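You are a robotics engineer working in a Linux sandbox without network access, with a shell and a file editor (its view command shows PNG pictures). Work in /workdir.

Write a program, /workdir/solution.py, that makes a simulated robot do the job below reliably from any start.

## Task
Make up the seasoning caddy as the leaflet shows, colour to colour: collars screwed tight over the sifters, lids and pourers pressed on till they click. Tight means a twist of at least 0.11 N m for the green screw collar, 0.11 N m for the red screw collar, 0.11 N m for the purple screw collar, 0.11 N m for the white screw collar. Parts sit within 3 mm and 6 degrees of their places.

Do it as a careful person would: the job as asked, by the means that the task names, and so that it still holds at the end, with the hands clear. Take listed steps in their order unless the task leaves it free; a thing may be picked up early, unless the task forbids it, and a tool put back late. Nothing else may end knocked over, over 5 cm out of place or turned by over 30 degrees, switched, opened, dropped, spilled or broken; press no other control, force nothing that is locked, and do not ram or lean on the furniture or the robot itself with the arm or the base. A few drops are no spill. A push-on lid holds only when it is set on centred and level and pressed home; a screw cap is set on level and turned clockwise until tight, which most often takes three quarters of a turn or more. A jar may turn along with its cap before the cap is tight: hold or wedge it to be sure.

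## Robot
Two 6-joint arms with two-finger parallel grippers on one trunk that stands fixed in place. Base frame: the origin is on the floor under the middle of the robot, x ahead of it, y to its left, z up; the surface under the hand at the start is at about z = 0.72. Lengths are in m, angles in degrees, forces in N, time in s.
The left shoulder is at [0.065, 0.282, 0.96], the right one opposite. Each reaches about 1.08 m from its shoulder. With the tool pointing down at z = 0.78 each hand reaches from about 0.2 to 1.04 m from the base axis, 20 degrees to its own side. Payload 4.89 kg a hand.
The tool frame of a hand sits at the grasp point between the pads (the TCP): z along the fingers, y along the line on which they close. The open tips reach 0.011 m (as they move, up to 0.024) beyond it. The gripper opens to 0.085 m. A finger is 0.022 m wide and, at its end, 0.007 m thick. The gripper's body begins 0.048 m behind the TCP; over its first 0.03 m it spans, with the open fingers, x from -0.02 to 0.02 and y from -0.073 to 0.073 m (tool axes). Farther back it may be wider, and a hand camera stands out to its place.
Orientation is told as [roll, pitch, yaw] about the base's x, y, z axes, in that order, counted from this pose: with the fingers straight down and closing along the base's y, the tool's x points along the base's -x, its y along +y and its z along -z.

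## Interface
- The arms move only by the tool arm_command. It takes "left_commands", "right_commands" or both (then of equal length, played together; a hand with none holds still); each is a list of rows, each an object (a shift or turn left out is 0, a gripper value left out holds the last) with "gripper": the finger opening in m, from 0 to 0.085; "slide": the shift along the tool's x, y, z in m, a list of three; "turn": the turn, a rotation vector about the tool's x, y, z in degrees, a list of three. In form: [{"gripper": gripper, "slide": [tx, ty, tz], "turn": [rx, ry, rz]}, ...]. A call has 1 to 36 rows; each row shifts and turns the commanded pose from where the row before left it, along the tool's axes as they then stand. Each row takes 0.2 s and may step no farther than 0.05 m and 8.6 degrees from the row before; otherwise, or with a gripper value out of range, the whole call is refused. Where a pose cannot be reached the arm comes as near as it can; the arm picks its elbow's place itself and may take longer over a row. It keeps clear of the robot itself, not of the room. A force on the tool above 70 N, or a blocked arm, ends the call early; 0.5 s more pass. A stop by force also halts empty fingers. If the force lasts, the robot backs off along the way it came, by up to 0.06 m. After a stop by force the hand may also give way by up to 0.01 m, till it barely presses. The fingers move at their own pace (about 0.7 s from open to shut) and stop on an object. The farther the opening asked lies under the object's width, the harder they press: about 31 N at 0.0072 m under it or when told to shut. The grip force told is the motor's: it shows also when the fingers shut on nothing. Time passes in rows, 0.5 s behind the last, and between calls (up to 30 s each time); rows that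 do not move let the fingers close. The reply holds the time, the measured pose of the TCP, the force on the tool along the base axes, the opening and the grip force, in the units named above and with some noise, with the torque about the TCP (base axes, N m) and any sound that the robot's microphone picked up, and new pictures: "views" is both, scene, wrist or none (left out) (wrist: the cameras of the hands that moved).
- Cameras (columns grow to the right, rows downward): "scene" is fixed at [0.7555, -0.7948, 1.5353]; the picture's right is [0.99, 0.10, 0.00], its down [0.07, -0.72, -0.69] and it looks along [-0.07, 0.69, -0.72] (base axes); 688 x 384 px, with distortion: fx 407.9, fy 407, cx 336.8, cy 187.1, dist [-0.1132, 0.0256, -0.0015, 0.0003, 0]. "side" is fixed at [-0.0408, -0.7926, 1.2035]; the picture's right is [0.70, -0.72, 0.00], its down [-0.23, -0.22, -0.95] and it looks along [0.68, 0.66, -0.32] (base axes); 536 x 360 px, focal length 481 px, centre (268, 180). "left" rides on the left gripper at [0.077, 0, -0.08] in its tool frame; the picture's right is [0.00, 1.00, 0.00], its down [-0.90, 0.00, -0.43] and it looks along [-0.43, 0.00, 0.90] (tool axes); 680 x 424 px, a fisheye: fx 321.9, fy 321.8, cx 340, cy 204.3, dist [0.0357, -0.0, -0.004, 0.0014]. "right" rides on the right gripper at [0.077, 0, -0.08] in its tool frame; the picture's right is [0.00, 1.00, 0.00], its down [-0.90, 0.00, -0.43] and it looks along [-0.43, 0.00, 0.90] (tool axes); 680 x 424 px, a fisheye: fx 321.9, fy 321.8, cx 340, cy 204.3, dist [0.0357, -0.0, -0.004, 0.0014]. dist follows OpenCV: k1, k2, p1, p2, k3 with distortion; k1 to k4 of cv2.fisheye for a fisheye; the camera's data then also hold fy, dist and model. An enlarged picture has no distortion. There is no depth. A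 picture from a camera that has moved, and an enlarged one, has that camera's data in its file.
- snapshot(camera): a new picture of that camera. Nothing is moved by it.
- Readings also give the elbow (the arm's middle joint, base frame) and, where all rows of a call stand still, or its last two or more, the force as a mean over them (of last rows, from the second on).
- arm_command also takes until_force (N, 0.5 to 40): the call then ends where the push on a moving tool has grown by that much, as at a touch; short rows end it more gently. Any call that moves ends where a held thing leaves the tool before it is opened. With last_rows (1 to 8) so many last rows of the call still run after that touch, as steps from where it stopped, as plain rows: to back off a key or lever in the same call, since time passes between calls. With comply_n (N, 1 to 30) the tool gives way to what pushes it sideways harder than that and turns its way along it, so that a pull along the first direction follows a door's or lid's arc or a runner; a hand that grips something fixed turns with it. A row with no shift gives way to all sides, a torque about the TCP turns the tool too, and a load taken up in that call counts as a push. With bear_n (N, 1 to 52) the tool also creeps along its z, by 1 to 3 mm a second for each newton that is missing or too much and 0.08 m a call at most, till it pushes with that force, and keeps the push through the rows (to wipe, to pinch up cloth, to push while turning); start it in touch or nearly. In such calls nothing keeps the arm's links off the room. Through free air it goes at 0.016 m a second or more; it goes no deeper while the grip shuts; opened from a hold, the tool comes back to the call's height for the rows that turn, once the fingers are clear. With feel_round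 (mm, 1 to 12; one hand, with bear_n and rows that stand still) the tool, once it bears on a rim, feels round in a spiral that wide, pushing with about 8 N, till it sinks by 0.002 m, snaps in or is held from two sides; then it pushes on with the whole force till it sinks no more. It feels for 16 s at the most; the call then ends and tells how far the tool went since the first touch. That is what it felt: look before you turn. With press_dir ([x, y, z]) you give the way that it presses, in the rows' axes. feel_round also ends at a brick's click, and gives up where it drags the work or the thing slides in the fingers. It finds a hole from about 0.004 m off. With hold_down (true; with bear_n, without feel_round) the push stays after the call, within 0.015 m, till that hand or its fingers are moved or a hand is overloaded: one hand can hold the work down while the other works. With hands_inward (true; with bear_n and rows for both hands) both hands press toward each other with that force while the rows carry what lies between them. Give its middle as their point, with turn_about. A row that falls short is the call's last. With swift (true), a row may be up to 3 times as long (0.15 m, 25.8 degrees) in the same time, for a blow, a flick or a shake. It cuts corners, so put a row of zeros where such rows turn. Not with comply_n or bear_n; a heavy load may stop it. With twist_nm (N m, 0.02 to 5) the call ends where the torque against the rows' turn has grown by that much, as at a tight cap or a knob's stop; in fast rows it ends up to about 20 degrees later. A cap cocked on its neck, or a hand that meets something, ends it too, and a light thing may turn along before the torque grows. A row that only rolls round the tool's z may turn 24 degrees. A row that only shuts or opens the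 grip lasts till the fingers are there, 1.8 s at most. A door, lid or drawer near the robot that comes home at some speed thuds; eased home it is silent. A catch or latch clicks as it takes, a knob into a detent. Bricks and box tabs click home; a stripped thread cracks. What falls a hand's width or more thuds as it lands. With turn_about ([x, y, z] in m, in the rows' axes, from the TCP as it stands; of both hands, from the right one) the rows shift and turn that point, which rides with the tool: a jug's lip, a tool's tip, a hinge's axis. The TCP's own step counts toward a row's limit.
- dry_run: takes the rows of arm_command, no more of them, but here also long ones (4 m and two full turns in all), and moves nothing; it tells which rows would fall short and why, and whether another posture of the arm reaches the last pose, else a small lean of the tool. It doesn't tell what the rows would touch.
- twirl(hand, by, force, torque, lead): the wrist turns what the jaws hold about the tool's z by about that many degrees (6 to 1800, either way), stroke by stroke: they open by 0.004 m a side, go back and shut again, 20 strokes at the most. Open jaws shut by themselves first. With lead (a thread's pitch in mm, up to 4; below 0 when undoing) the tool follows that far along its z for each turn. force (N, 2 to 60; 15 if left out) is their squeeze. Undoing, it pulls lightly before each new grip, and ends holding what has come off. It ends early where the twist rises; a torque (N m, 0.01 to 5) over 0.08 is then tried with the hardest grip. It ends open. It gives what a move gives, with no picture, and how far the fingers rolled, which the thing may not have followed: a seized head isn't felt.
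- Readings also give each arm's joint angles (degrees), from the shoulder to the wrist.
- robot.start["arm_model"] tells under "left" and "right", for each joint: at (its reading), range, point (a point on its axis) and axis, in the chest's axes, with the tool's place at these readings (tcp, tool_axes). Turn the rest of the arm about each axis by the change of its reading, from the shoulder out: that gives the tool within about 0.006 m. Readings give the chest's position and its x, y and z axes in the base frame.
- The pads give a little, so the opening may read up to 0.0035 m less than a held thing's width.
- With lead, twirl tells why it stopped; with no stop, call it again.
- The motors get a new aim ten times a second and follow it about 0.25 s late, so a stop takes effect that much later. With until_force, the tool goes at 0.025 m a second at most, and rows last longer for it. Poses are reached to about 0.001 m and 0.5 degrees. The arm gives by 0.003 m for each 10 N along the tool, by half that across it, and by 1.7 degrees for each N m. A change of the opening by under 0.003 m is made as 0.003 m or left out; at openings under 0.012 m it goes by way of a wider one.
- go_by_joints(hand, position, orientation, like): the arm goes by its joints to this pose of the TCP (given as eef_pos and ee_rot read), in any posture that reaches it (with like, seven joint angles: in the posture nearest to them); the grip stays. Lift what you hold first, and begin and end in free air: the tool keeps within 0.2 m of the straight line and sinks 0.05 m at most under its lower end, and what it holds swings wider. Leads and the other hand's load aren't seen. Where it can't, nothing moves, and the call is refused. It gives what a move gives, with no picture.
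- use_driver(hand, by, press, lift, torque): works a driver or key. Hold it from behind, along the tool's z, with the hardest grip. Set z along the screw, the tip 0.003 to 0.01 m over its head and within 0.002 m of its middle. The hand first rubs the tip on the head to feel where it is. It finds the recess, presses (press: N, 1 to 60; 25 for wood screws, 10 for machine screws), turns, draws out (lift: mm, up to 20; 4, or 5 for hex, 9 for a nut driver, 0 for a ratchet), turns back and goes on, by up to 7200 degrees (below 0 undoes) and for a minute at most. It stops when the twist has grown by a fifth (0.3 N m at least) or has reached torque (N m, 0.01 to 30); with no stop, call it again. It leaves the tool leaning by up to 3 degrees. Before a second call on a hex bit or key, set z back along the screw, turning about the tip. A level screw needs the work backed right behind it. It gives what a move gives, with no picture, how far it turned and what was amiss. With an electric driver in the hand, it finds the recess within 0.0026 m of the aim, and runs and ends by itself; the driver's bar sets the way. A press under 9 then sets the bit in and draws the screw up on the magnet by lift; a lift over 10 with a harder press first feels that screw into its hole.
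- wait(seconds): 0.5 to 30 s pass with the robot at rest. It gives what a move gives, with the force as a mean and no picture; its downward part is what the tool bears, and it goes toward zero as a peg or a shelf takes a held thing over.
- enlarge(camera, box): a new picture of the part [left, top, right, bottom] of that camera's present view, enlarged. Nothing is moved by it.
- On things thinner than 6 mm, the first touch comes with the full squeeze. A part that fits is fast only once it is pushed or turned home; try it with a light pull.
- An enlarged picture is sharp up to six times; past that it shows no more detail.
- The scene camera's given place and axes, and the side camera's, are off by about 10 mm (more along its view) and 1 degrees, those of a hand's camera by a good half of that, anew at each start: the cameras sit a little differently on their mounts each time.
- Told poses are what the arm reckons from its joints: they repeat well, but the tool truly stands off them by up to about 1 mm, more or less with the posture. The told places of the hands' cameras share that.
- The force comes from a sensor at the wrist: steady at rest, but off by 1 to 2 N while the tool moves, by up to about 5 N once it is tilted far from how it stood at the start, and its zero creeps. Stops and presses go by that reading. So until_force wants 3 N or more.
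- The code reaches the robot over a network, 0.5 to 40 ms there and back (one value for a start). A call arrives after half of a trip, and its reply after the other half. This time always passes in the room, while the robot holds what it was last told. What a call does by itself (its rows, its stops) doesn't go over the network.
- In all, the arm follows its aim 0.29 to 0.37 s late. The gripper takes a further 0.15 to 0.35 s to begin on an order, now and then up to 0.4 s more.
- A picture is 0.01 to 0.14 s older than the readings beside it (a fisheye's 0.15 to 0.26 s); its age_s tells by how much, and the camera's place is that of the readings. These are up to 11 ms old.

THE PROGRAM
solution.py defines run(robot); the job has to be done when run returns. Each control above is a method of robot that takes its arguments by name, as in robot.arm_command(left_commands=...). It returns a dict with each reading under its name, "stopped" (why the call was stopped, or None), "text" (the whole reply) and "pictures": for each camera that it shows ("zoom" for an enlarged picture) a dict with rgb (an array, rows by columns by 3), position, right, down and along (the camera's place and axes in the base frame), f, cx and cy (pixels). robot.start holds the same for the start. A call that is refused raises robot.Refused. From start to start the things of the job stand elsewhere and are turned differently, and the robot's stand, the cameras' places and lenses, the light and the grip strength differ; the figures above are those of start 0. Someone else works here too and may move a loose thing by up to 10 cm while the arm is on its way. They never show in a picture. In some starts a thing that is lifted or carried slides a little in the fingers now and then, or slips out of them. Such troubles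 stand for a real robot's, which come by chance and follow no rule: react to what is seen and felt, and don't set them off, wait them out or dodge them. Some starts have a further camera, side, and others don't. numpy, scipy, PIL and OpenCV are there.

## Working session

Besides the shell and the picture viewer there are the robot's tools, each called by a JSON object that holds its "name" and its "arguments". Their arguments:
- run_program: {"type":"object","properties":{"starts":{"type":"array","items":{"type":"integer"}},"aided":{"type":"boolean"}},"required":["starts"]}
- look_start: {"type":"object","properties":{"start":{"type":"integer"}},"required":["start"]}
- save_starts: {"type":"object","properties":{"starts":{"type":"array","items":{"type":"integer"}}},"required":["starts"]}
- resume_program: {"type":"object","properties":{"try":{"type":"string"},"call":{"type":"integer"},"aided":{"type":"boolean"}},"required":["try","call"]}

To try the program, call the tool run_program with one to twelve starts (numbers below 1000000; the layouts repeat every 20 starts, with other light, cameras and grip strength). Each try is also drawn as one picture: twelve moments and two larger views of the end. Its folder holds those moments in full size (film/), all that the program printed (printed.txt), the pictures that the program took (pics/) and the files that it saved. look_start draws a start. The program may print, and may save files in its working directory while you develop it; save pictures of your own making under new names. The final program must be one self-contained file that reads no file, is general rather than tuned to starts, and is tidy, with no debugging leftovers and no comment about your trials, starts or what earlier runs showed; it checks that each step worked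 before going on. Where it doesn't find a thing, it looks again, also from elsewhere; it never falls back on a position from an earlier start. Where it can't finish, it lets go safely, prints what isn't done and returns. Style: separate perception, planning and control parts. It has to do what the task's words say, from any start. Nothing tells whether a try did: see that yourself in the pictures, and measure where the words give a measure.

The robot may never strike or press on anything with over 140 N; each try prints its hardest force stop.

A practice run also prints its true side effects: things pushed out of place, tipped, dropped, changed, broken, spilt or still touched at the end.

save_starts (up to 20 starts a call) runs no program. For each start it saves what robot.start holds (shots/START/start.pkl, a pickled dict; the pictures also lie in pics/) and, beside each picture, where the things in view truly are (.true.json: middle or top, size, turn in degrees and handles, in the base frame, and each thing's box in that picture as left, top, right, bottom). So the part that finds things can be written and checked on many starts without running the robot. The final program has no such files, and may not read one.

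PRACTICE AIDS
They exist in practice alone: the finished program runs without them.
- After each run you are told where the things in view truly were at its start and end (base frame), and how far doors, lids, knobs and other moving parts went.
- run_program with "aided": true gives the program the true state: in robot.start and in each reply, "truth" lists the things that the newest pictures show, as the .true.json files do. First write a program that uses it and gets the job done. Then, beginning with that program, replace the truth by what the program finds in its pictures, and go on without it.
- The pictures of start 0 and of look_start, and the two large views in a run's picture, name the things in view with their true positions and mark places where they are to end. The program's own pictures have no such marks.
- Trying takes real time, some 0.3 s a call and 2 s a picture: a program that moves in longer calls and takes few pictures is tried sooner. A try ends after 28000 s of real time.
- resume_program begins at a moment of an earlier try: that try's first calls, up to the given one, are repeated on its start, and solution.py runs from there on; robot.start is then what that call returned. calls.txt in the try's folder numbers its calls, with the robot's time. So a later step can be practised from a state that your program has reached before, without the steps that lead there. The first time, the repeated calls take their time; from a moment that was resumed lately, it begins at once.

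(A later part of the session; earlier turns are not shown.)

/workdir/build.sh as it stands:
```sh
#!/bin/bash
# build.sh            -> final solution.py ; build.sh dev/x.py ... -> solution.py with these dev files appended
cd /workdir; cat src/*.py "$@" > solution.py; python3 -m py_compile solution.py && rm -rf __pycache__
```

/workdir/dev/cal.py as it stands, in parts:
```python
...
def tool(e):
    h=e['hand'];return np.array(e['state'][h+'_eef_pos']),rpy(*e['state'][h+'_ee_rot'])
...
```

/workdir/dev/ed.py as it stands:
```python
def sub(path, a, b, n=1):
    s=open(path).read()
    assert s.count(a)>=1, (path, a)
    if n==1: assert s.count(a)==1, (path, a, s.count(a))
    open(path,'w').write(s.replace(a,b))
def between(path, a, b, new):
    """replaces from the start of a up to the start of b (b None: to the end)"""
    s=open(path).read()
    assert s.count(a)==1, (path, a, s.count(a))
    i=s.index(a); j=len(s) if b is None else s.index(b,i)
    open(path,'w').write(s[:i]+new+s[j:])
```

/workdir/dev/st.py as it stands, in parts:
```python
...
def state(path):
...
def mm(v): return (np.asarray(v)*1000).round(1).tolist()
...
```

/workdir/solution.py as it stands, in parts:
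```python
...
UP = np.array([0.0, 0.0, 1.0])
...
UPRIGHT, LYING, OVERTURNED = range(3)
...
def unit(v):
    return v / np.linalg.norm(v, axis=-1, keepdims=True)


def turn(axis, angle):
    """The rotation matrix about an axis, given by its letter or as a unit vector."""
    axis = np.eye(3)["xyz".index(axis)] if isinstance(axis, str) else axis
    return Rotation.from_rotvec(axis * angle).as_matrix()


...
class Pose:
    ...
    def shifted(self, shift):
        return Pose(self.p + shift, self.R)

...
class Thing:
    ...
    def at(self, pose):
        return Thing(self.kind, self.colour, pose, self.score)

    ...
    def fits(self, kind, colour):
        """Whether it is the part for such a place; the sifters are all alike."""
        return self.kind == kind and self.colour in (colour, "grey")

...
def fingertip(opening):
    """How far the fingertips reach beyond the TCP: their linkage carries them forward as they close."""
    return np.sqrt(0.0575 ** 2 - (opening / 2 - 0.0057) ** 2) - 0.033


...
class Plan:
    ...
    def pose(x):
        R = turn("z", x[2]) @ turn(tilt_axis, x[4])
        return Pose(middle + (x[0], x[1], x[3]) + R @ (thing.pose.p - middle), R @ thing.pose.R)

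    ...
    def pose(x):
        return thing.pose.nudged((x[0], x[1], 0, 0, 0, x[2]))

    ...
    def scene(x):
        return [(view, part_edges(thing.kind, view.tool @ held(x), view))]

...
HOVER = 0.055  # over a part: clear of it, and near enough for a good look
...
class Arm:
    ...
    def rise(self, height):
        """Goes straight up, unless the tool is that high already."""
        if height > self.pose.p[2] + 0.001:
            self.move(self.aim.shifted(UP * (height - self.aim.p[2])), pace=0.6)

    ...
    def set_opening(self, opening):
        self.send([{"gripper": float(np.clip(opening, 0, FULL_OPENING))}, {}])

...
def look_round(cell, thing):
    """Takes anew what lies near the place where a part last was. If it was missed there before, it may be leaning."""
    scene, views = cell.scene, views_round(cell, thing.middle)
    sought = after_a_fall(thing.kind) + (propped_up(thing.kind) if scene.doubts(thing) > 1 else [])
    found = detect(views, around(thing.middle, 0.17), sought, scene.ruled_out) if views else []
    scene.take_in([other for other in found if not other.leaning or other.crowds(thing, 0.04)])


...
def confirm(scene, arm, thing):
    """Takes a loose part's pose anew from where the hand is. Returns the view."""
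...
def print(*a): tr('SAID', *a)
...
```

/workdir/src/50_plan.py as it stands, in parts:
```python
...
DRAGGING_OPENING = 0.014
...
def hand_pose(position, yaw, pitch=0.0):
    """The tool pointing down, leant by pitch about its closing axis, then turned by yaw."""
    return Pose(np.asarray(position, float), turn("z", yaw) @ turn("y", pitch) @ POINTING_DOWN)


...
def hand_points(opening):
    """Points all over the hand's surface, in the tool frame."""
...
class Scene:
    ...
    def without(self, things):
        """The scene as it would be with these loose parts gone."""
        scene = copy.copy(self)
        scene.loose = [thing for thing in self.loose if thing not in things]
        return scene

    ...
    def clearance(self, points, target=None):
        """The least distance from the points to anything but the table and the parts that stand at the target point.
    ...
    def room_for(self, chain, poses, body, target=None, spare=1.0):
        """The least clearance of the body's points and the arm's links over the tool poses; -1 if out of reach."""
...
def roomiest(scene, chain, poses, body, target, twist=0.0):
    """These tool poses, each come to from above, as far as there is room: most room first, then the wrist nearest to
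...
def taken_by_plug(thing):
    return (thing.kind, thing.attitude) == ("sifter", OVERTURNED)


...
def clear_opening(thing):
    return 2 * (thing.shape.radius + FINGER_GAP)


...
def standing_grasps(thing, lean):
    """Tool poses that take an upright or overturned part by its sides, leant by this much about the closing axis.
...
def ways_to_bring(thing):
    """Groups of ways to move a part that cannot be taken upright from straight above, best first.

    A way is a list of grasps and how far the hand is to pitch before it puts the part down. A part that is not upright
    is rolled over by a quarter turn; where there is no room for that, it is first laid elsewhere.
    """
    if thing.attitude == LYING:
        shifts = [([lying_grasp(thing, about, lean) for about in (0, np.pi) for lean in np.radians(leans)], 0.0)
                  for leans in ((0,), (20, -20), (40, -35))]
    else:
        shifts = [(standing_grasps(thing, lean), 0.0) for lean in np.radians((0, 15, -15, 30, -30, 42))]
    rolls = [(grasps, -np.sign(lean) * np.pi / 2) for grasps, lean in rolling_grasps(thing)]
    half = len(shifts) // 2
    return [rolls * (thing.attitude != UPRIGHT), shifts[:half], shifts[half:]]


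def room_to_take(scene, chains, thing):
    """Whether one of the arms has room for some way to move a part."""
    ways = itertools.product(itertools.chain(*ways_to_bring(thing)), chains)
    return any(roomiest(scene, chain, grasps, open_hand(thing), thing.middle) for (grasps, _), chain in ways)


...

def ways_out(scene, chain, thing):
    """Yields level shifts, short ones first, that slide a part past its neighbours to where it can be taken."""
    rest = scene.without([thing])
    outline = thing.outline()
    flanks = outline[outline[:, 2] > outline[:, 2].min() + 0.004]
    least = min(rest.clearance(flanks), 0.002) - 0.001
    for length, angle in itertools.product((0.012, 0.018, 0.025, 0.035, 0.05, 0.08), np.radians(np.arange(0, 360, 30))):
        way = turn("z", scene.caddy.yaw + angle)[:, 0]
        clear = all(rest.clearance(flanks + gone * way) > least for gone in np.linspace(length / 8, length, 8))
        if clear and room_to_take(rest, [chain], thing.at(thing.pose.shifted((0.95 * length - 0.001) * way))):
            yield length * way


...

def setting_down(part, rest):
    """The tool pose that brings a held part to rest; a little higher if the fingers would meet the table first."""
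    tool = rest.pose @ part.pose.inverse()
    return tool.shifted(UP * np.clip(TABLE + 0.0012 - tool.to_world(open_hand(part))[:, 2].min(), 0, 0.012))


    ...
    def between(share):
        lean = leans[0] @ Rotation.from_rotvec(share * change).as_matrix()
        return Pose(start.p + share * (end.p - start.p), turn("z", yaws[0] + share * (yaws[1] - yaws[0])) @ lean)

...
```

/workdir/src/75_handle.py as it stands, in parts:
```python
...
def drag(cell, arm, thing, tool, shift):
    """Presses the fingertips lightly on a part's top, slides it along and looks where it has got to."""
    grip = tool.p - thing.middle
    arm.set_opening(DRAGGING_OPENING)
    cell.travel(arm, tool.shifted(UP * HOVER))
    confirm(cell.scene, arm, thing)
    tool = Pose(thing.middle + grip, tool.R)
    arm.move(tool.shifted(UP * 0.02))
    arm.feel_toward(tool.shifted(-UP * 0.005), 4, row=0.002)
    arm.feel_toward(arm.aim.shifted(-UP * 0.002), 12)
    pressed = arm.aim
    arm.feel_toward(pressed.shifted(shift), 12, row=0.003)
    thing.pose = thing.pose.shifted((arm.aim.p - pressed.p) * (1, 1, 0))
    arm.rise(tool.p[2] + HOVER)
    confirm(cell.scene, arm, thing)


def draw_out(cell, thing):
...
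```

View /workdir/v/a.png

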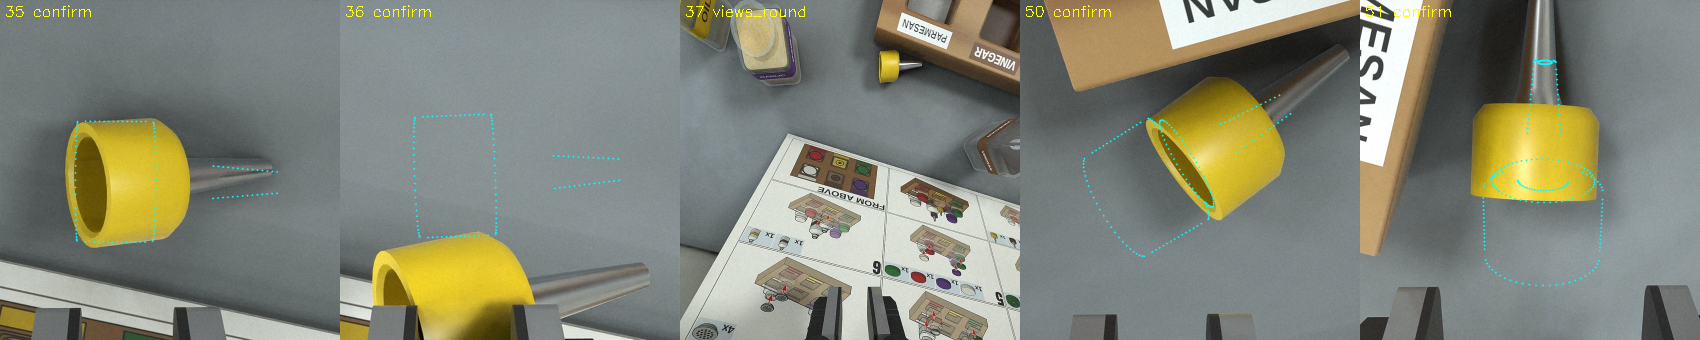

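```bash
cd /workdir; export PYTHONPATH=$PYTHONPATH:dev; python3 - <<'E'
from ed import *
P='src/50_plan.py'
sub(P,'''        shifts = [(standing_grasps(thing, lean), 0.0) for lean in np.radians((0, 15, -15, 30, -30, 42))]
''','''        leans = (0, 30, -35, 42) if taken_by_plug(thing) else (0, 15, -15, 30, -30, 42)  # a plug needs a deep grip
        shifts = [(standing_grasps(thing, lean), 0.0) for lean in np.radians(leans)]
''')
between(P,'def ways_out(','def setting_down','''def dragging_yaws(scene, thing):
    """The yaws of the hand for dragging a part; over a lying one the fingertips stand astride of its axis."""
    if thing.attitude == LYING:
        return thing.heading + np.radians((0, 180, 20, 200, -20, 160))
    return scene.caddy.yaw + np.radians(np.arange(0, 360, 30))


def ways_out(scene, chain, thing):
    """Yields level shifts, short ones first, that slide a part past its neighbours to where it can be taken."""
    rest = scene.without([thing])
    outline = thing.outline()
    flanks = outline[outline[:, 2] > outline[:, 2].min() + 0.004]
    least = min(rest.clearance(flanks), 0.002) - 0.001
    for length, yaw in itertools.product((0.012, 0.018, 0.025, 0.035, 0.05, 0.08), dragging_yaws(scene, thing)):
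        way = turn("z", yaw)[:, 1]
        clear = all(rest.clearance(flanks + gone * way) > least for gone in np.linspace(length / 8, length, 8))
        if clear and room_to_take(rest, [chain], thing.at(thing.pose.shifted((0.95 * length - 0.001) * way))):
            yield length * way


def dragging_poses(scene, chain, thing, shift):
    """Yields lists of tool poses with the fingertips on a part's top, from which the hand has room for this shift.

    On a flat top the fingertips may stand ahead of the middle, where there is more room.
    """
    top = thing.middle + UP * (thing.half_height + fingertip(DRAGGING_OPENING))
    body = hand_points(DRAGGING_OPENING)
    for ahead in (0,) if thing.attitude == LYING or thing.kind == "pourer" else (0, 0.009, 0.018):
        poses = [hand_pose(top + ahead * unit(shift), yaw) for yaw in dragging_yaws(scene, thing)]
        yield [pose for pose in poses
               if scene.room_for(chain, [pose.shifted(shift / 2), pose.shifted(shift)], body, thing.middle) > 0.002]


''')
H='src/75_handle.py'
sub(H,'''    arm.rise(tool.p[2] + HOVER)
    confirm(cell.scene, arm, thing)
''','''    arm.rise(tool.p[2] + HOVER)
    arm.set_opening(clear_opening(thing))
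    look_round(cell, thing)
''')
E
cat > dev/t49.py <<'E'
from st import *
for r,f in (('7','pourer_brown'),('18','jar_purple'),('7','sifter_green'),('4','sifter_green')):
    sc,ch=state(f'runs/039_start{r}/f_{f}.pkl'); k,c=f.split('_'); t=[t for t in sc.loose if t.fits(k,c)][0]
    print(r,t,round(np.degrees(t.heading)))
    if r=='18': sc=sc.without([o for o in sc.loose if o.kind=='pourer'])
    for h,c in list(ch.items())[:1]:
        t0=time.time()
        for s in itertools.islice(ways_out(sc,c,t),3):
            print('    ',h,mm(s),[(len(P),len(roomiest(sc,c,P,hand_points(DRAGGING_OPENING),t.middle))) for P in dragging_poses(sc,c,t,s)],round(time.time()-t0,1))
E
python3 dev/t49.py; ./build.sh; awk 'length>120{print FILENAME": "FNR}' solution.py; python3 - <<'E'
import ast,re
s=open('/workdir/solution.py').read(); t=ast.parse(s)
names=[n.name for n in ast.walk(t) if isinstance(n,(ast.FunctionDef,ast.ClassDef))]+[x.id for n in t.body if isinstance(n,ast.Assign) for x in ast.walk(n.targets[0]) if isinstance(x,ast.Name)]
print([n for n in names if len(re.findall(r'\b'+n+r'\b',s))<2], len(s.split('\n')))
E
cat src/75_handle.py
```

```text
7 brown pourer -109
     right [-11.4, 3.8, 0.0] [(2, 2)] 0.0
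     right [-12.0, -0.3, 0.0] [(2, 2)] 0.1
     right [-9.4, 7.5, 0.0] [(2, 2)] 0.1
18 purple jar 84
     right [-11.9, 1.3, 0.0] [(6, 6)] 0.1
     right [-11.6, -2.9, 0.0] [(6, 6)] 0.2
     right [-10.8, 5.3, 0.0] [(6, 6)] 0.3
7 sifter 0
     right [-16.7, 6.6, 0.0] [(0, 0), (2, 0), (2, 2)] 4.0
     right [-15.6, 19.6, 0.0] [(0, 0), (2, 0), (2, 2)] 4.6
     right [-23.3, 9.2, 0.0] [(0, 0), (2, 0), (2, 2)] 5.1
4 sifter 0
     right [-0.5, 18.0, 0.0] [(0, 0), (2, 0), (2, 2)] 4.6
     right [11.9, 22.0, 0.0] [(0, 0), (2, 0), (2, 0)] 5.1
     right [-0.7, 25.0, 0.0] [(0, 0), (2, 0), (2, 2)] 5.5
['__matmul__', '__str__'] 2537
# ======================================================================================================================
# The job: picking up and putting down
# ======================================================================================================================

def take(cell, arm, thing, grasp):
    """Looks at the part from close by, lowers the open fingers round it, grips it and lifts it a little."""
    grip = grasp.inverse() @ thing.pose
    above = UP * (thing.outline()[:, 2].max() + HOVER - grasp.p[2])
    arm.set_opening(clear_opening(thing))
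    cell.travel(arm, grasp.shifted(above))
    if not looks_like(thing, confirm(cell.scene, arm, thing)):
        raise Missing(thing)
    grasp = thing.pose @ grip.inverse()
    arm.move(grasp.shifted(above - UP * 0.02))
    if arm.feel_toward(grasp, 5):
        raise Missing(thing)
    confirm(cell.scene, arm, thing)
    arm.move(thing.pose @ grip.inverse())
    arm.close_on(thing)
    cell.scene.loose.remove(thing)
    arm.rise(arm.pose.p[2] + 0.015)


def resting_place(cell, arm, attitude):
    """The tool pose that sets the held part on a free spot in this attitude, handy for the worker; or None."""
    scene, part, worker = cell.scene, arm.held, cell.worker

    def handy(thing):
        if scene.clearance(thing.outline()) < 0.012:
            return False
        if thing.attitude == UPRIGHT or thing.attitude not in thing.shape.attitudes or thing.leaning:
            return True
        return any(roomiest(scene, worker.chain, grasps[::3], open_hand(thing), None)
                   for grasps, _ in rolling_grasps(thing))

    for spot in free_spots(scene, {arm.chain, worker.chain}):
        rests = [part.resting(spot, turn("z", angle) @ attitude) for angle in np.radians(np.arange(0, 360, 20))]
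        tool = cell.choose(arm, [setting_down(part, rest) for rest in rests if handy(rest)], open_hand(part))
        if tool:
            return tool
    return None


def touch_down(cell, arm, pitch):
    """Lowers the held part on a free spot. Returns the pose that it should have, and how far above that it touched."""
    part = arm.held
    pitched, as_held = (part.at(arm.pose.nudged((0, 0, 0, 0, angle, 0)) @ part.pose) for angle in (pitch, 0))
    tool = (resting_place(cell, arm, pitched.settled()) or resting_place(cell, arm, as_held.settled())
            or resting_place(cell, arm, as_held.pose.R))
    if tool is None:
        raise Setback(f"no room to put the {part} down")
    rest = tool @ part.pose
    cell.travel(arm, tool.shifted(UP * 0.04))
    if seen_in_hand(arm):
        tool = rest @ part.pose.inverse()
    arm.move(tool.shifted(UP * 0.025))
    arm.feel_toward(tool.shifted(-UP * 0.004), 4, row=0.003)
    if not arm.gripping():
        raise Setback(f"the {part} has left the fingers")
    return rest, arm.pose.p[2] - tool.p[2]


def put_down(cell, arm, pitch=0.0):
    """Sets the held part on the table, pitched by this much if there is room for that.

    If it touches too early, it is tried elsewhere; the same touch there means that it hangs lower in the fingers.
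    """
    scene = cell.scene
    rest, early = touch_down(cell, arm, pitch)
    if early > 0.012:
        scene.unhandy += [rest.p] * 3
        rest, again = touch_down(cell, arm, 0.0)
        if again > 0.012 and abs(again - early) > 0.003:
            raise Setback(f"the {arm.held} did not come down on the table")
    part = arm.release()
    part = part.resting(part.middle[:2], rest.R)
    scene.take_in([part])
    arm.rise_over(part)
    if part.attitude not in part.shape.attitudes or part.leaning:
        look_round(cell, part)


def bring(cell, thing):
    """Moves a part a step nearer to standing where the worker can take it. Returns whether there was room for that."""
    for ways, arm in itertools.product(ways_to_bring(thing), cell.nearest_first(thing.middle)):
        for grasps, pitch in ways:
            grasp = cell.choose(arm, grasps, open_hand(thing), thing.middle)
            if grasp:
                take(cell, arm, thing, grasp)
                seen_in_hand(arm)
                if not pitch:
                    cell.scene.unhandy.append(thing.middle)
                put_down(cell, arm, pitch)
                return True
    return False


def drag(cell, arm, thing, tool, shift):
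    """Presses the fingertips lightly on a part's top, slides it along and looks where it has got to."""
    grip = tool.p - thing.middle
    arm.set_opening(DRAGGING_OPENING)
    cell.travel(arm, tool.shifted(UP * HOVER))
    confirm(cell.scene, arm, thing)
    tool = Pose(thing.middle + grip, tool.R)
    arm.move(tool.shifted(UP * 0.02))
    arm.feel_toward(tool.shifted(-UP * 0.005), 4, row=0.002)
    arm.feel_toward(arm.aim.shifted(-UP * 0.002), 12)
    pressed = arm.aim
    arm.feel_toward(pressed.shifted(shift), 12, row=0.003)
    thing.pose = thing.pose.shifted((arm.aim.p - pressed.p) * (1, 1, 0))
    arm.rise(tool.p[2] + HOVER)
    arm.set_opening(clear_opening(thing))
    look_round(cell, thing)


def draw_out(cell, thing):
    """Drags a part out of a corner in which the fingers do not go round it. Returns whether there was room for that."""
    for arm in cell.nearest_first(thing.middle):
        for shift in itertools.islice(ways_out(cell.scene, arm.chain, thing), 6):
            for poses in dragging_poses(cell.scene, arm.chain, thing, shift):
                tool = cell.choose(arm, poses, hand_points(DRAGGING_OPENING), thing.middle)
                if tool:
                    drag(cell, arm, thing, tool, shift)
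                    return True
    return False


def make_room(cell, thing):
    """Gets room round a part that a second look has borne out, by moving a neighbour or else the part itself."""
    scene = cell.scene
    if not scene.doubts(thing):
        raise Missing(thing)
    for other in in_the_way(scene, [arm.chain for arm in cell.arms], thing):
        if bring(cell, other):
            return
        if other.score < 0.85:  # never seen clearly, and in a place where a part could hardly be
            scene.write_off(other)
            return
    standing_bottle = thing.shape.square and thing.attitude == UPRIGHT
    if standing_bottle or not draw_out(cell, thing):
        raise Missing(thing)


def pick_up(cell, kind, colour):
    """Ends with the part for this place held upright in the worker's hand."""
    for _ in range(8):
        thing = find(cell, kind, colour)
        grasps = standing_grasps(thing, 0) if thing.attitude == UPRIGHT else []
        grasp = cell.choose(cell.worker, grasps, open_hand(thing), thing.middle)
        if grasp:
            take(cell, cell.worker, thing, grasp)
            check_hold(cell.worker)
            return
        if not bring(cell, thing):
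            make_room(cell, thing)
    raise Setback(f"the {thing} cannot be brought within reach")
```

```bash
cd /workdir; ./build.sh; rm -rf old/src_h; cp -r src old/src_h; cp solution.py old/solution_h.py; md5sum solution.py
```

```text
5c3403db6904e3716b7513227a9ebf51  solution.py
```

{"name": "run_program", "arguments": {"starts": [112,113,114,115,116,117,118,119,120,121,122,123]}}

```text
start 112: the program ran to its end; ended at 1696 s after 983 calls; force stops 0; side effects: none; picture: runs/041_start112/film.png
truly, at the start (base frame, m): oak caddy middle [0.615, -0.15, 0.739], turned -90.0 degrees; oregano jar middle [0.761, -0.306, 0.763], turned 135.0 degrees; steel sifter middle [0.755, -0.032, 0.725], turned -167.0 degrees; chilli jar middle [0.369, -0.308, 0.763], turned 57.0 degrees; steel sifter middle [0.634, 0.129, 0.725], turned 65.0 degrees; garlic jar middle [0.721, -0.439, 0.763], turned 141.0 degrees; steel sifter middle [0.519, 0.187, 0.725], turned -42.0 degrees; parmesan jar middle [0.483, -0.452, 0.763], turned -106.0 degrees; steel sifter middle [0.818, 0.111, 0.725], turned 16.0 degrees; oil cruet middle [0.822, -0.447, 0.783], turned -179.0 degrees; vinegar cruet middle [0.646, -0.343, 0.783], turned 45.0 degrees; green screw collar middle [0.741, 0.135, 0.731], turned -119.0 degrees; green shaker lid middle [0.642, 0.207, 0.725], turned -44.0 degrees; red screw collar middle [0.388, 0.115, 0.731], turned -101.0 degrees; red shaker lid middle [0.533, 0.078, 0.725], turned 90.0 degrees; purple screw collar middle [0.341, -0.02, 0.731], turned 58.0 degrees
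truly, at the end (base frame, m): oak caddy middle [0.615, -0.15, 0.739], turned -90.0 degrees; oregano jar middle [0.574, -0.068, 0.773], turned 89.0 degrees; steel sifter middle [0.574, -0.069, 0.813], turned -122.0 degrees; chilli jar middle [0.574, -0.232, 0.773], turned -1.0 degrees; steel sifter middle [0.656, -0.232, 0.813], turned 35.0 degrees; garlic jar middle [0.656, -0.068, 0.773], turned 88.0 degrees; steel sifter middle [0.574, -0.232, 0.813], turned -88.0 degrees; parmesan jar middle [0.656, -0.232, 0.773], turned -90.0 degrees; steel sifter middle [0.655, -0.067, 0.813], turned -30.0 degrees; oil cruet middle [0.573, -0.149, 0.793], turned -180.0 degrees; vinegar cruet middle [0.656, -0.15, 0.793], turned 90.0 degrees; green screw collar middle [0.574, -0.068, 0.817], turned 156.0 degrees; green shaker lid middle [0.574, -0.068, 0.827], turned -59.0 degrees; red screw collar middle [0.574, -0.232, 0.817], turned -147.0 degrees; red shaker lid middle [0.574, -0.232, 0.828], turned 60.0 degrees; purple screw collar middle [0.656, -0.068, 0.817], turned -38.0 degrees
Trying again: the white jar is not where it was.
The caddy is made up.

start 113: the program ran to its end; ended at 2138 s after 1246 calls; force stops 0; side effects: none; picture: runs/041_start113/film.png
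truly, at the start (base frame, m): oak caddy middle [0.665, -0.15, 0.739], turned -90.0 degrees; oregano jar middle [0.552, -0.352, 0.763], turned -164.0 degrees; steel sifter middle [0.7, 0.02, 0.725], turned 169.0 degrees; chilli jar middle [0.801, -0.295, 0.763], turned 77.0 degrees; steel sifter middle [0.439, -0.054, 0.725], turned 121.0 degrees; garlic jar middle [0.527, -0.441, 0.763], turned -157.0 degrees; steel sifter middle [0.802, 0.06, 0.725], turned -107.0 degrees; parmesan jar middle [0.526, -0.141, 0.763], turned 60.0 degrees; steel sifter middle [0.894, 0.105, 0.725], turned 28.0 degrees; oil cruet middle [0.941, -0.421, 0.783], turned 71.0 degrees; vinegar cruet middle [0.657, -0.359, 0.783], turned -132.0 degrees; green screw collar middle [0.741, 0.197, 0.731], turned 100.0 degrees; green shaker lid middle [0.827, 0.131, 0.725], turned 15.0 degrees; red screw collar middle [0.54, 0.175, 0.731], turned -64.0 degrees; red shaker lid middle [0.799, -0.013, 0.725], turned -104.0 degrees; purple screw collar middle [0.917, 0.188, 0.731], turned -28.0 degrees
truly, at the end (base frame, m): oak caddy middle [0.665, -0.15, 0.739], turned -90.0 degrees; oregano jar middle [0.624, -0.068, 0.773], turned 180.0 degrees; steel sifter middle [0.706, -0.232, 0.813], turned -86.0 degrees; chilli jar middle [0.625, -0.232, 0.773], turned 0.0 degrees; steel sifter middle [0.624, -0.068, 0.813], turned 107.0 degrees; garlic jar middle [0.706, -0.068, 0.773], turned 179.0 degrees; steel sifter middle [0.706, -0.068, 0.813], turned -108.0 degrees; parmesan jar middle [0.707, -0.232, 0.773], turned 0.0 degrees; steel sifter middle [0.625, -0.233, 0.813], turned 58.0 degrees; oil cruet middle [0.624, -0.149, 0.793], turned 0.0 degrees; vinegar cruet middle [0.707, -0.15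, 0.793], turned -90.0 degrees; green screw collar middle [0.624, -0.068, 0.817], turned 52.0 degrees; green shaker lid middle [0.624, -0.068, 0.828], turned -30.0 degrees; red screw collar middle [0.625, -0.232, 0.817], turned -94.0 degrees; red shaker lid middle [0.625, -0.232, 0.828], turned -88.0 degrees; purple screw collar middle [0.706, -0.068, 0.817], turned -75.0 degrees
Trying again: the right arm was stopped: stopped in row 7 (right hand): the held thing left the tool; the commanded pose is now the measured one.
Trying again: the right arm was stopped: stopped in row 7 (right hand): the held thing left the tool; the commanded pose is now the measured one.
Trying again: the purple collar is not where it was.
Trying again: the purple lid has shifted in the fingers.
Trying again: the right arm was stopped: stopped in row 3 (right hand): the held thing left the tool; the commanded pose is now the measured one.
The caddy is made up.

start 114: the program ran to its end; ended at 1542 s after 916 calls; force stops 0; side effects: none; picture: runs/041_start114/film.png
truly, at the start (base frame, m): oak caddy middle [0.486, -0.199, 0.739], turned -174.0 degrees; oregano jar middle [0.664, -0.356, 0.763], turned -37.0 degrees; steel sifter middle [0.387, -0.034, 0.725], turned 34.0 degrees; chilli jar middle [0.734, -0.491, 0.763], turned 156.0 degrees; steel sifter middle [0.781, 0.109, 0.725], turned -154.0 degrees; garlic jar middle [0.558, -0.42, 0.763], turned -6.0 degrees; steel sifter middle [0.667, 0.181, 0.725], turned 79.0 degrees; parmesan jar middle [0.336, -0.355, 0.763], turned -33.0 degrees; steel sifter middle [0.387, 0.127, 0.725], turned -9.0 degrees; oil cruet middle [0.641, -0.47, 0.783], turned 90.0 degrees; vinegar cruet middle [0.394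, -0.491, 0.783], turned -159.0 degrees; green screw collar middle [0.645, 0.104, 0.731], turned 70.0 degrees; green shaker lid middle [0.6, 0.191, 0.725], turned -167.0 degrees; red screw collar middle [0.563, 0.094, 0.731], turned 55.0 degrees; red shaker lid middle [0.834, 0.18, 0.725], turned 59.0 degrees; purple screw collar middle [0.52, 0.173, 0.731], turned 165.0 degrees
truly, at the end (base frame, m): oak caddy middle [0.486, -0.199, 0.739], turned -175.0 degrees; oregano jar middle [0.563, -0.15, 0.773], turned 95.0 degrees; steel sifter middle [0.407, -0.247, 0.813], turned 8.0 degrees; chilli jar middle [0.4, -0.165, 0.773], turned -86.0 degrees; steel sifter middle [0.4, -0.166, 0.813], turned 151.0 degrees; garlic jar middle [0.571, -0.232, 0.773], turned 4.0 degrees; steel sifter middle [0.563, -0.15, 0.813], turned 69.0 degrees; parmesan jar middle [0.408, -0.247, 0.773], turned -86.0 degrees; steel sifter middle [0.57, -0.231, 0.813], turned -50.0 degrees; oil cruet middle [0.482, -0.158, 0.793], turned -175.0 degrees; vinegar cruet middle [0.489, -0.241, 0.793], turned -175.0 degrees; green screw collar middle [0.563, -0.15, 0.817], turned -2.0 degrees; green shaker lid middle [0.563, -0.15, 0.827], turned -177.0 degrees; red screw collar middle [0.4, -0.165, 0.817], turned 57.0 degrees; red shaker lid middle [0.4, -0.165, 0.828], turned 5.0 degrees; purple screw collar middle [0.571, -0.232, 0.817], turned 75.0 degrees
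The caddy is made up.

start 115: the program ran to its end; ended at 1605 s after 896 calls; force stops 0; side effects: none; picture: runs/041_start115/film.png
truly, at the start (base frame, m): oak caddy middle [0.615, -0.25, 0.739], turned -90.0 degrees; oregano jar middle [0.455, -0.375, 0.763], turned -39.0 degrees; steel sifter middle [0.47, -0.094, 0.725], turned -156.0 degrees; chilli jar middle [0.435, -0.503, 0.763], turned -72.0 degrees; steel sifter middle [0.632, -0.065, 0.725], turned 69.0 degrees; garlic jar middle [0.754, -0.568, 0.763], turned 155.0 degrees; steel sifter middle [0.694, 0.044, 0.725], turned 82.0 degrees; parmesan jar middle [0.532, -0.505, 0.763], turned -17.0 degrees; steel sifter middle [0.77, -0.066, 0.725], turned 69.0 degrees; oil cruet middle [0.685, -0.48, 0.783], turned 128.0 degrees; vinegar cruet middle [0.761, -0.388, 0.783], turned -168.0 degrees; green screw collar middle [0.552, -0.053, 0.731], turned -106.0 degrees; green shaker lid middle [0.465, 0.033, 0.725], turned -126.0 degrees; red screw collar middle [0.572, 0.017, 0.731], turned -97.0 degrees; red shaker lid middle [0.704, -0.035, 0.725], turned 77.0 degrees; purple screw collar middle [0.953, 0.024, 0.731], turned 44.0 degrees
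truly, at the end (base frame, m): oak caddy middle [0.615, -0.25, 0.739], turned -91.0 degrees; oregano jar middle [0.575, -0.167, 0.773], turned -90.0 degrees; steel sifter middle [0.575, -0.167, 0.813], turned -170.0 degrees; chilli jar middle [0.574, -0.332, 0.773], turned -92.0 degrees; steel sifter middle [0.574, -0.332, 0.813], turned 140.0 degrees; garlic jar middle [0.657, -0.167, 0.773], turned 179.0 degrees; steel sifter middle [0.657, -0.168, 0.813], turned 82.0 degrees; parmesan jar middle [0.656, -0.332, 0.773], turned -2.0 degrees; steel sifter middle [0.656, -0.332, 0.813], turned 51.0 degrees; oil cruet middle [0.573, -0.249, 0.793], turned 89.0 degrees; vinegar cruet middle [0.657, -0.251, 0.793], turned -91.0 degrees; green screw collar middle [0.575, -0.167, 0.817], turned -169.0 degrees; green shaker lid middle [0.575, -0.167, 0.827], turned -141.0 degrees; red screw collar middle [0.574, -0.332, 0.817], turned 168.0 degrees; red shaker lid middle [0.574, -0.332, 0.827], turned 62.0 degrees; purple screw collar middle [0.657, -0.167, 0.817], turned 66.0 degrees
The caddy is made up.

start 116: the program ran to its end; ended at 1565 s after 942 calls; force stops 0; side effects: none; picture: runs/041_start116/film.png
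truly, at the start (base frame, m): oak caddy middle [0.515, -0.15, 0.739], turned -90.0 degrees; oregano jar middle [0.28, -0.332, 0.763], turned -98.0 degrees; steel sifter middle [0.665, -0.174, 0.725], turned -30.0 degrees; chilli jar middle [0.432, -0.397, 0.763], turned -46.0 degrees; steel sifter middle [0.512, 0.114, 0.725], turned 105.0 degrees; garlic jar middle [0.676, -0.268, 0.763], turned -8.0 degrees; steel sifter middle [0.535, 0.21, 0.725], turned 13.0 degrees; parmesan jar middle [0.32, -0.132, 0.763], turned -87.0 degrees; steel sifter middle [0.658, 0.2, 0.725], turned -18.0 degrees; oil cruet middle [0.531, -0.405, 0.783], turned 175.0 degrees; vinegar cruet middle [0.65, -0.423, 0.783], turned -105.0 degrees; green screw collar middle [0.347, 0.117, 0.731], turned 67.0 degrees; green shaker lid middle [0.449, 0.064, 0.725], turned 98.0 degrees; red screw collar middle [0.622, 0.123, 0.731], turned 144.0 degrees; red shaker lid middle [0.545, 0.05, 0.725], turned -97.0 degrees; purple screw collar middle [0.681, -0.035, 0.731], turned 179.0 degrees
truly, at the end (base frame, m): oak caddy middle [0.515, -0.15, 0.739], turned -90.0 degrees; oregano jar middle [0.473, -0.068, 0.773], turned -91.0 degrees; steel sifter middle [0.474, -0.232, 0.813], turned -2.0 degrees; chilli jar middle [0.474, -0.232, 0.773], turned -90.0 degrees; steel sifter middle [0.555, -0.231, 0.813], turned 74.0 degrees; garlic jar middle [0.556, -0.068, 0.773], turned -2.0 degrees; steel sifter middle [0.556, -0.068, 0.813], turned -19.0 degrees; parmesan jar middle [0.556, -0.231, 0.773], turned 179.0 degrees; steel sifter middle [0.473, -0.068, 0.813], turned -18.0 degrees; oil cruet middle [0.473, -0.15, 0.793], turned 180.0 degrees; vinegar cruet middle [0.556, -0.15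, 0.793], turned 0.0 degrees; green screw collar middle [0.473, -0.068, 0.817], turned -13.0 degrees; green shaker lid middle [0.473, -0.068, 0.827], turned 97.0 degrees; red screw collar middle [0.474, -0.232, 0.817], turned 65.0 degrees; red shaker lid middle [0.474, -0.232, 0.827], turned -112.0 degrees; purple screw collar middle [0.556, -0.068, 0.817], turned 180.0 degrees
Trying again: the purple collar is not where it was.
The caddy is made up.

start 117: the program ran to its end; ended at 1622 s after 989 calls; force stops 0; side effects: none; picture: runs/041_start117/film.png
truly, at the start (base frame, m): oak caddy middle [0.515, -0.15, 0.739], turned -90.0 degrees; oregano jar middle [0.525, -0.343, 0.763], turned -3.0 degrees; steel sifter middle [0.807, 0.131, 0.725], turned -138.0 degrees; chilli jar middle [0.374, -0.493, 0.763], turned 5.0 degrees; steel sifter middle [0.604, 0.056, 0.725], turned 96.0 degrees; garlic jar middle [0.658, -0.471, 0.763], turned 176.0 degrees; steel sifter middle [0.884, 0.144, 0.725], turned 129.0 degrees; parmesan jar middle [0.286, -0.241, 0.763], turned 167.0 degrees; steel sifter middle [0.668, 0.206, 0.725], turned -20.0 degrees; oil cruet middle [0.537, -0.474, 0.783], turned 27.0 degrees; vinegar cruet middle [0.38, -0.399, 0.783], turned 31.0 degrees; green screw collar middle [0.482, 0.11, 0.731], turned 13.0 degrees; green shaker lid middle [0.488, 0.198, 0.725], turned -72.0 degrees; red screw collar middle [0.415, 0.217, 0.731], turned 64.0 degrees; red shaker lid middle [0.666, -0.137, 0.725], turned -76.0 degrees; purple screw collar middle [0.646, -0.334, 0.731], turned 89.0 degrees
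truly, at the end (base frame, m): oak caddy middle [0.515, -0.15, 0.739], turned -91.0 degrees; oregano jar middle [0.475, -0.067, 0.773], turned -2.0 degrees; steel sifter middle [0.558, -0.068, 0.813], turned -124.0 degrees; chilli jar middle [0.472, -0.231, 0.773], turned -91.0 degrees; steel sifter middle [0.555, -0.231, 0.813], turned 67.0 degrees; garlic jar middle [0.558, -0.068, 0.773], turned 179.0 degrees; steel sifter middle [0.475, -0.068, 0.813], turned 67.0 degrees; parmesan jar middle [0.554, -0.232, 0.773], turned 90.0 degrees; steel sifter middle [0.472, -0.231, 0.813], turned -36.0 degrees; oil cruet middle [0.473, -0.149, 0.793], turned -1.0 degrees; vinegar cruet middle [0.556, -0.15, 0.793], turned 89.0 degrees; green screw collar middle [0.475, -0.067, 0.817], turned -51.0 degrees; green shaker lid middle [0.475, -0.067, 0.827], turned -75.0 degrees; red screw collar middle [0.472, -0.231, 0.817], turned -34.0 degrees; red shaker lid middle [0.472, -0.231, 0.827], turned -77.0 degrees; purple screw collar middle [0.558, -0.068, 0.817], turned 118.0 degrees
Trying again: the purple jar is not where it was.
Trying again: the green lid has shifted in the fingers.
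The caddy is made up.

start 118: the program ran to its end; ended at 1498 s after 889 calls; force stops 0; side effects: none; picture: runs/041_start118/film.png
truly, at the start (base frame, m): oak caddy middle [0.565, -0.15, 0.739], turned -90.0 degrees; oregano jar middle [0.706, -0.252, 0.763], turned -131.0 degrees; steel sifter middle [0.411, 0.072, 0.725], turned 176.0 degrees; chilli jar middle [0.499, -0.467, 0.763], turned -74.0 degrees; steel sifter middle [0.651, 0.053, 0.725], turned 150.0 degrees; garlic jar middle [0.552, -0.36, 0.763], turned 124.0 degrees; steel sifter middle [0.762, 0.158, 0.725], turned 77.0 degrees; parmesan jar middle [0.386, -0.316, 0.763], turned -54.0 degrees; steel sifter middle [0.619, 0.12, 0.725], turned -133.0 degrees; oil cruet middle [0.664, -0.417, 0.783], turned -92.0 degrees; vinegar cruet middle [0.755, -0.457, 0.783], turned -102.0 degrees; green screw collar middle [0.583, 0.195, 0.731], turned -85.0 degrees; green shaker lid middle [0.482, 0.131, 0.725], turned 51.0 degrees; red screw collar middle [0.554, 0.039, 0.731], turned 65.0 degrees; red shaker lid middle [0.664, 0.213, 0.725], turned -144.0 degrees; purple screw collar middle [0.726, 0.083, 0.731], turned -7.0 degrees
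truly, at the end (base frame, m): oak caddy middle [0.565, -0.15, 0.739], turned -90.0 degrees; oregano jar middle [0.524, -0.068, 0.773], turned 180.0 degrees; steel sifter middle [0.605, -0.068, 0.813], turned 146.0 degrees; chilli jar middle [0.524, -0.232, 0.773], turned -91.0 degrees; steel sifter middle [0.524, -0.232, 0.813], turned 117.0 degrees; garlic jar middle [0.605, -0.068, 0.773], turned 89.0 degrees; steel sifter middle [0.524, -0.068, 0.813], turned 33.0 degrees; parmesan jar middle [0.605, -0.232, 0.773], turned -92.0 degrees; steel sifter middle [0.606, -0.232, 0.813], turned -165.0 degrees; oil cruet middle [0.523, -0.15, 0.793], turned -90.0 degrees; vinegar cruet middle [0.607, -0.15, 0.793], turned 0.0 degrees; green screw collar middle [0.524, -0.068, 0.817], turned -164.0 degrees; green shaker lid middle [0.524, -0.068, 0.827], turned 35.0 degrees; red screw collar middle [0.524, -0.232, 0.817], turned 31.0 degrees; red shaker lid middle [0.524, -0.232, 0.828], turned -160.0 degrees; purple screw collar middle [0.605, -0.068, 0.817], turned -9.0 degrees
The caddy is made up.

start 119: the program ran to its end; ended at 1464 s after 854 calls; force stops 0; side effects: none; picture: runs/041_start119/film.png
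truly, at the start (base frame, m): oak caddy middle [0.565, -0.15, 0.739], turned -90.0 degrees; oregano jar middle [0.502, -0.329, 0.763], turned -114.0 degrees; steel sifter middle [0.425, -0.102, 0.725], turned 64.0 degrees; chilli jar middle [0.58, -0.386, 0.763], turned 83.0 degrees; steel sifter middle [0.568, 0.045, 0.725], turned -29.0 degrees; garlic jar middle [0.7, -0.387, 0.763], turned 90.0 degrees; steel sifter middle [0.405, -0.03, 0.725], turned -45.0 degrees; parmesan jar middle [0.387, -0.381, 0.763], turned -39.0 degrees; steel sifter middle [0.561, 0.118, 0.725], turned -155.0 degrees; oil cruet middle [0.372, -0.298, 0.783], turned -177.0 degrees; vinegar cruet middle [0.808, -0.438, 0.783], turned -95.0 degrees; green screw collar middle [0.87, 0.151, 0.731], turned 84.0 degrees; green shaker lid middle [0.72, -0.089, 0.725], turned -124.0 degrees; red screw collar middle [0.482, 0.202, 0.731], turned 78.0 degrees; red shaker lid middle [0.501, 0.044, 0.725], turned -3.0 degrees; purple screw collar middle [0.721, 0.169, 0.731], turned -22.0 degrees
truly, at the end (base frame, m): oak caddy middle [0.565, -0.15, 0.739], turned -90.0 degrees; oregano jar middle [0.524, -0.068, 0.773], turned 179.0 degrees; steel sifter middle [0.522, -0.232, 0.813], turned 31.0 degrees; chilli jar middle [0.523, -0.232, 0.773], turned 88.0 degrees; steel sifter middle [0.606, -0.068, 0.813], turned -48.0 degrees; garlic jar middle [0.606, -0.068, 0.773], turned 89.0 degrees; steel sifter middle [0.524, -0.068, 0.813], turned -61.0 degrees; parmesan jar middle [0.606, -0.232, 0.773], turned -1.0 degrees; steel sifter middle [0.607, -0.232, 0.813], turned 174.0 degrees; oil cruet middle [0.523, -0.15, 0.793], turned 180.0 degrees; vinegar cruet middle [0.607, -0.15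, 0.793], turned 0.0 degrees; green screw collar middle [0.524, -0.068, 0.817], turned -32.0 degrees; green shaker lid middle [0.524, -0.068, 0.827], turned -123.0 degrees; red screw collar middle [0.523, -0.232, 0.817], turned -36.0 degrees; red shaker lid middle [0.523, -0.232, 0.827], turned -19.0 degrees; purple screw collar middle [0.606, -0.068, 0.817], turned -102.0 degrees
Trying again: the sifter is not where it was.
The caddy is made up.

start 120: the program ran to its end; ended at 1828 s after 1038 calls; force stops 0; side effects: none; picture: runs/041_start120/film.png
truly, at the start (base frame, m): oak caddy middle [0.615, -0.1, 0.739], turned -90.0 degrees; oregano jar middle [0.474, -0.22, 0.763], turned 74.0 degrees; steel sifter middle [0.673, 0.199, 0.725], turned -31.0 degrees; chilli jar middle [0.753, -0.336, 0.763], turned -19.0 degrees; steel sifter middle [0.442, -0.01, 0.725], turned -55.0 degrees; garlic jar middle [0.773, -0.208, 0.763], turned -98.0 degrees; steel sifter middle [0.853, 0.234, 0.725], turned 13.0 degrees; parmesan jar middle [0.769, -0.082, 0.763], turned -13.0 degrees; steel sifter middle [0.7, 0.275, 0.725], turned -127.0 degrees; oil cruet middle [0.651, -0.412, 0.783], turned 179.0 degrees; vinegar cruet middle [0.879, -0.443, 0.783], turned -153.0 degrees; green screw collar middle [0.686, 0.127, 0.731], turned 156.0 degrees; green shaker lid middle [0.481, 0.203, 0.725], turned -156.0 degrees; red screw collar middle [0.512, 0.094, 0.731], turned 78.0 degrees; red shaker lid middle [0.863, 0.153, 0.725], turned 10.0 degrees; purple screw collar middle [0.597, 0.083, 0.731], turned 55.0 degrees
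truly, at the end (base frame, m): oak caddy middle [0.615, -0.1, 0.739], turned -91.0 degrees; oregano jar middle [0.575, -0.018, 0.773], turned 89.0 degrees; steel sifter middle [0.656, -0.018, 0.813], turned -47.0 degrees; chilli jar middle [0.573, -0.182, 0.773], turned 0.0 degrees; steel sifter middle [0.655, -0.182, 0.813], turned -86.0 degrees; garlic jar middle [0.657, -0.019, 0.773], turned -91.0 degrees; steel sifter middle [0.574, -0.018, 0.813], turned 11.0 degrees; parmesan jar middle [0.655, -0.182, 0.773], turned 0.0 degrees; steel sifter middle [0.573, -0.182, 0.813], turned -141.0 degrees; oil cruet middle [0.574, -0.099, 0.793], turned 180.0 degrees; vinegar cruet middle [0.656, -0.101, 0.793], turned -91.0 degrees; green screw collar middle [0.575, -0.018, 0.817], turned 102.0 degrees; green shaker lid middle [0.575, -0.018, 0.827], turned -171.0 degrees; red screw collar middle [0.573, -0.182, 0.817], turned -2.0 degrees; red shaker lid middle [0.573, -0.182, 0.827], turned -110.0 degrees; purple screw collar middle [0.657, -0.019, 0.817], turned 81.0 degrees
Trying again: the yellow pourer is not where it was.
The caddy is made up.

start 121: the program ran to its end; ended at 1647 s after 978 calls; force stops 0; side effects: none; picture: runs/041_start121/film.png
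truly, at the start (base frame, m): oak caddy middle [0.665, -0.1, 0.739], turned -90.0 degrees; oregano jar middle [0.509, -0.171, 0.763], turned -132.0 degrees; steel sifter middle [0.729, 0.093, 0.725], turned -150.0 degrees; chilli jar middle [0.631, -0.427, 0.763], turned 154.0 degrees; steel sifter middle [0.791, 0.102, 0.725], turned -91.0 degrees; garlic jar middle [0.742, -0.393, 0.763], turned 24.0 degrees; steel sifter middle [0.4, 0.161, 0.725], turned 86.0 degrees; parmesan jar middle [0.487, -0.046, 0.763], turned 34.0 degrees; steel sifter middle [0.803, 0.039, 0.725], turned 78.0 degrees; oil cruet middle [0.438, -0.296, 0.783], turned -63.0 degrees; vinegar cruet middle [0.818, -0.302, 0.783], turned -52.0 degrees; green screw collar middle [0.737, 0.219, 0.731], turned 100.0 degrees; green shaker lid middle [0.639, 0.196, 0.725], turned -162.0 degrees; red screw collar middle [0.544, 0.112, 0.731], turned -89.0 degrees; red shaker lid middle [0.474, 0.042, 0.725], turned -47.0 degrees; purple screw collar middle [0.826, -0.158, 0.731], turned 92.0 degrees
truly, at the end (base frame, m): oak caddy middle [0.665, -0.1, 0.739], turned -92.0 degrees; oregano jar middle [0.626, -0.017, 0.773], turned 178.0 degrees; steel sifter middle [0.703, -0.184, 0.813], turned 180.0 degrees; chilli jar middle [0.621, -0.181, 0.773], turned 179.0 degrees; steel sifter middle [0.707, -0.018, 0.813], turned -122.0 degrees; garlic jar middle [0.708, -0.019, 0.773], turned -1.0 degrees; steel sifter middle [0.626, -0.018, 0.813], turned 55.0 degrees; parmesan jar middle [0.703, -0.183, 0.773], turned -2.0 degrees; steel sifter middle [0.621, -0.181, 0.813], turned 45.0 degrees; oil cruet middle [0.623, -0.099, 0.793], turned -92.0 degrees; vinegar cruet middle [0.705, -0.102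, 0.793], turned -2.0 degrees; green screw collar middle [0.626, -0.017, 0.817], turned 0.0 degrees; green shaker lid middle [0.626, -0.017, 0.827], turned -178.0 degrees; red screw collar middle [0.621, -0.181, 0.817], turned -106.0 degrees; red shaker lid middle [0.621, -0.181, 0.828], turned -64.0 degrees; purple screw collar middle [0.708, -0.019, 0.817], turned 5.0 degrees
The caddy is made up.

start 122: the program ran to its end; ended at 1574 s after 928 calls; force stops 0; side effects: none; picture: runs/041_start122/film.png
truly, at the start (base frame, m): oak caddy middle [0.615, -0.2, 0.739], turned -90.0 degrees; oregano jar middle [0.452, -0.121, 0.763], turned 14.0 degrees; steel sifter middle [0.76, -0.218, 0.725], turned 86.0 degrees; chilli jar middle [0.443, -0.213, 0.763], turned -85.0 degrees; steel sifter middle [0.761, -0.088, 0.725], turned 91.0 degrees; garlic jar middle [0.627, -0.436, 0.763], turned 13.0 degrees; steel sifter middle [0.362, 0.083, 0.725], turned -121.0 degrees; parmesan jar middle [0.456, -0.457, 0.763], turned -126.0 degrees; steel sifter middle [0.621, -0.023, 0.725], turned 99.0 degrees; oil cruet middle [0.722, -0.517, 0.783], turned 164.0 degrees; vinegar cruet middle [0.75, -0.399, 0.783], turned -72.0 degrees; green screw collar middle [0.85, 0.087, 0.731], turned -2.0 degrees; green shaker lid middle [0.763, 0.066, 0.725], turned 138.0 degrees; red screw collar middle [0.449, 0.034, 0.731], turned -100.0 degrees; red shaker lid middle [0.687, 0.14, 0.725], turned 125.0 degrees; purple screw collar middle [0.715, -0.019, 0.731], turned 56.0 degrees
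truly, at the end (base frame, m): oak caddy middle [0.615, -0.2, 0.739], turned -90.0 degrees; oregano jar middle [0.574, -0.118, 0.773], turned -2.0 degrees; steel sifter middle [0.574, -0.118, 0.813], turned 159.0 degrees; chilli jar middle [0.575, -0.282, 0.773], turned 180.0 degrees; steel sifter middle [0.575, -0.282, 0.813], turned 69.0 degrees; garlic jar middle [0.657, -0.118, 0.773], turned -3.0 degrees; steel sifter middle [0.657, -0.282, 0.813], turned -166.0 degrees; parmesan jar middle [0.656, -0.283, 0.773], turned -90.0 degrees; steel sifter middle [0.657, -0.119, 0.813], turned -159.0 degrees; oil cruet middle [0.575, -0.2, 0.793], turned 180.0 degrees; vinegar cruet middle [0.657, -0.199, 0.793], turned 0.0 degrees; green screw collar middle [0.574, -0.118, 0.817], turned -80.0 degrees; green shaker lid middle [0.574, -0.118, 0.827], turned 137.0 degrees; red screw collar middle [0.575, -0.282, 0.817], turned 163.0 degrees; red shaker lid middle [0.575, -0.282, 0.827], turned 94.0 degrees; purple screw collar middle [0.657, -0.118, 0.817], turned -14.0 degrees
The caddy is made up.

start 123: the program ran to its end; ended at 1589 s after 942 calls; force stops 0; side effects: none; picture: runs/041_start123/film.png
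truly, at the start (base frame, m): oak caddy middle [0.615, -0.1, 0.739], turned -90.0 degrees; oregano jar middle [0.391, -0.239, 0.763], turned -134.0 degrees; steel sifter middle [0.454, -0.115, 0.725], turned -76.0 degrees; chilli jar middle [0.658, -0.285, 0.763], turned 29.0 degrees; steel sifter middle [0.333, 0.099, 0.725], turned 69.0 degrees; garlic jar middle [0.519, -0.28, 0.763], turned -143.0 degrees; steel sifter middle [0.722, 0.18, 0.725], turned 97.0 degrees; parmesan jar middle [0.551, -0.431, 0.763], turned 78.0 degrees; steel sifter middle [0.81, 0.179, 0.725], turned 96.0 degrees; oil cruet middle [0.688, -0.431, 0.783], turned 134.0 degrees; vinegar cruet middle [0.738, -0.32, 0.783], turned -71.0 degrees; green screw collar middle [0.402, 0.211, 0.731], turned 35.0 degrees; green shaker lid middle [0.584, 0.16, 0.725], turned -155.0 degrees; red screw collar middle [0.502, 0.261, 0.731], turned 90.0 degrees; red shaker lid middle [0.744, 0.102, 0.725], turned 29.0 degrees; purple screw collar middle [0.775, 0.026, 0.731], turned 162.0 degrees
truly, at the end (base frame, m): oak caddy middle [0.615, -0.1, 0.739], turned -90.0 degrees; oregano jar middle [0.574, -0.018, 0.773], turned 180.0 degrees; steel sifter middle [0.574, -0.018, 0.813], turned -77.0 degrees; chilli jar middle [0.574, -0.182, 0.773], turned -90.0 degrees; steel sifter middle [0.656, -0.182, 0.813], turned 25.0 degrees; garlic jar middle [0.656, -0.018, 0.773], turned 178.0 degrees; steel sifter middle [0.656, -0.018, 0.813], turned 81.0 degrees; parmesan jar middle [0.656, -0.182, 0.773], turned 90.0 degrees; steel sifter middle [0.574, -0.182, 0.813], turned 66.0 degrees; oil cruet middle [0.574, -0.1, 0.793], turned 180.0 degrees; vinegar cruet middle [0.657, -0.099, 0.793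], turned 0.0 degrees; green screw collar middle [0.574, -0.018, 0.817], turned 20.0 degrees; green shaker lid middle [0.574, -0.018, 0.828], turned -155.0 degrees; red screw collar middle [0.574, -0.182, 0.817], turned 60.0 degrees; red shaker lid middle [0.574, -0.182, 0.828], turned 28.0 degrees; purple screw collar middle [0.656, -0.018, 0.817], turned 83.0 degrees
Trying again: the sifter is not where it was.
The caddy is made up.
```

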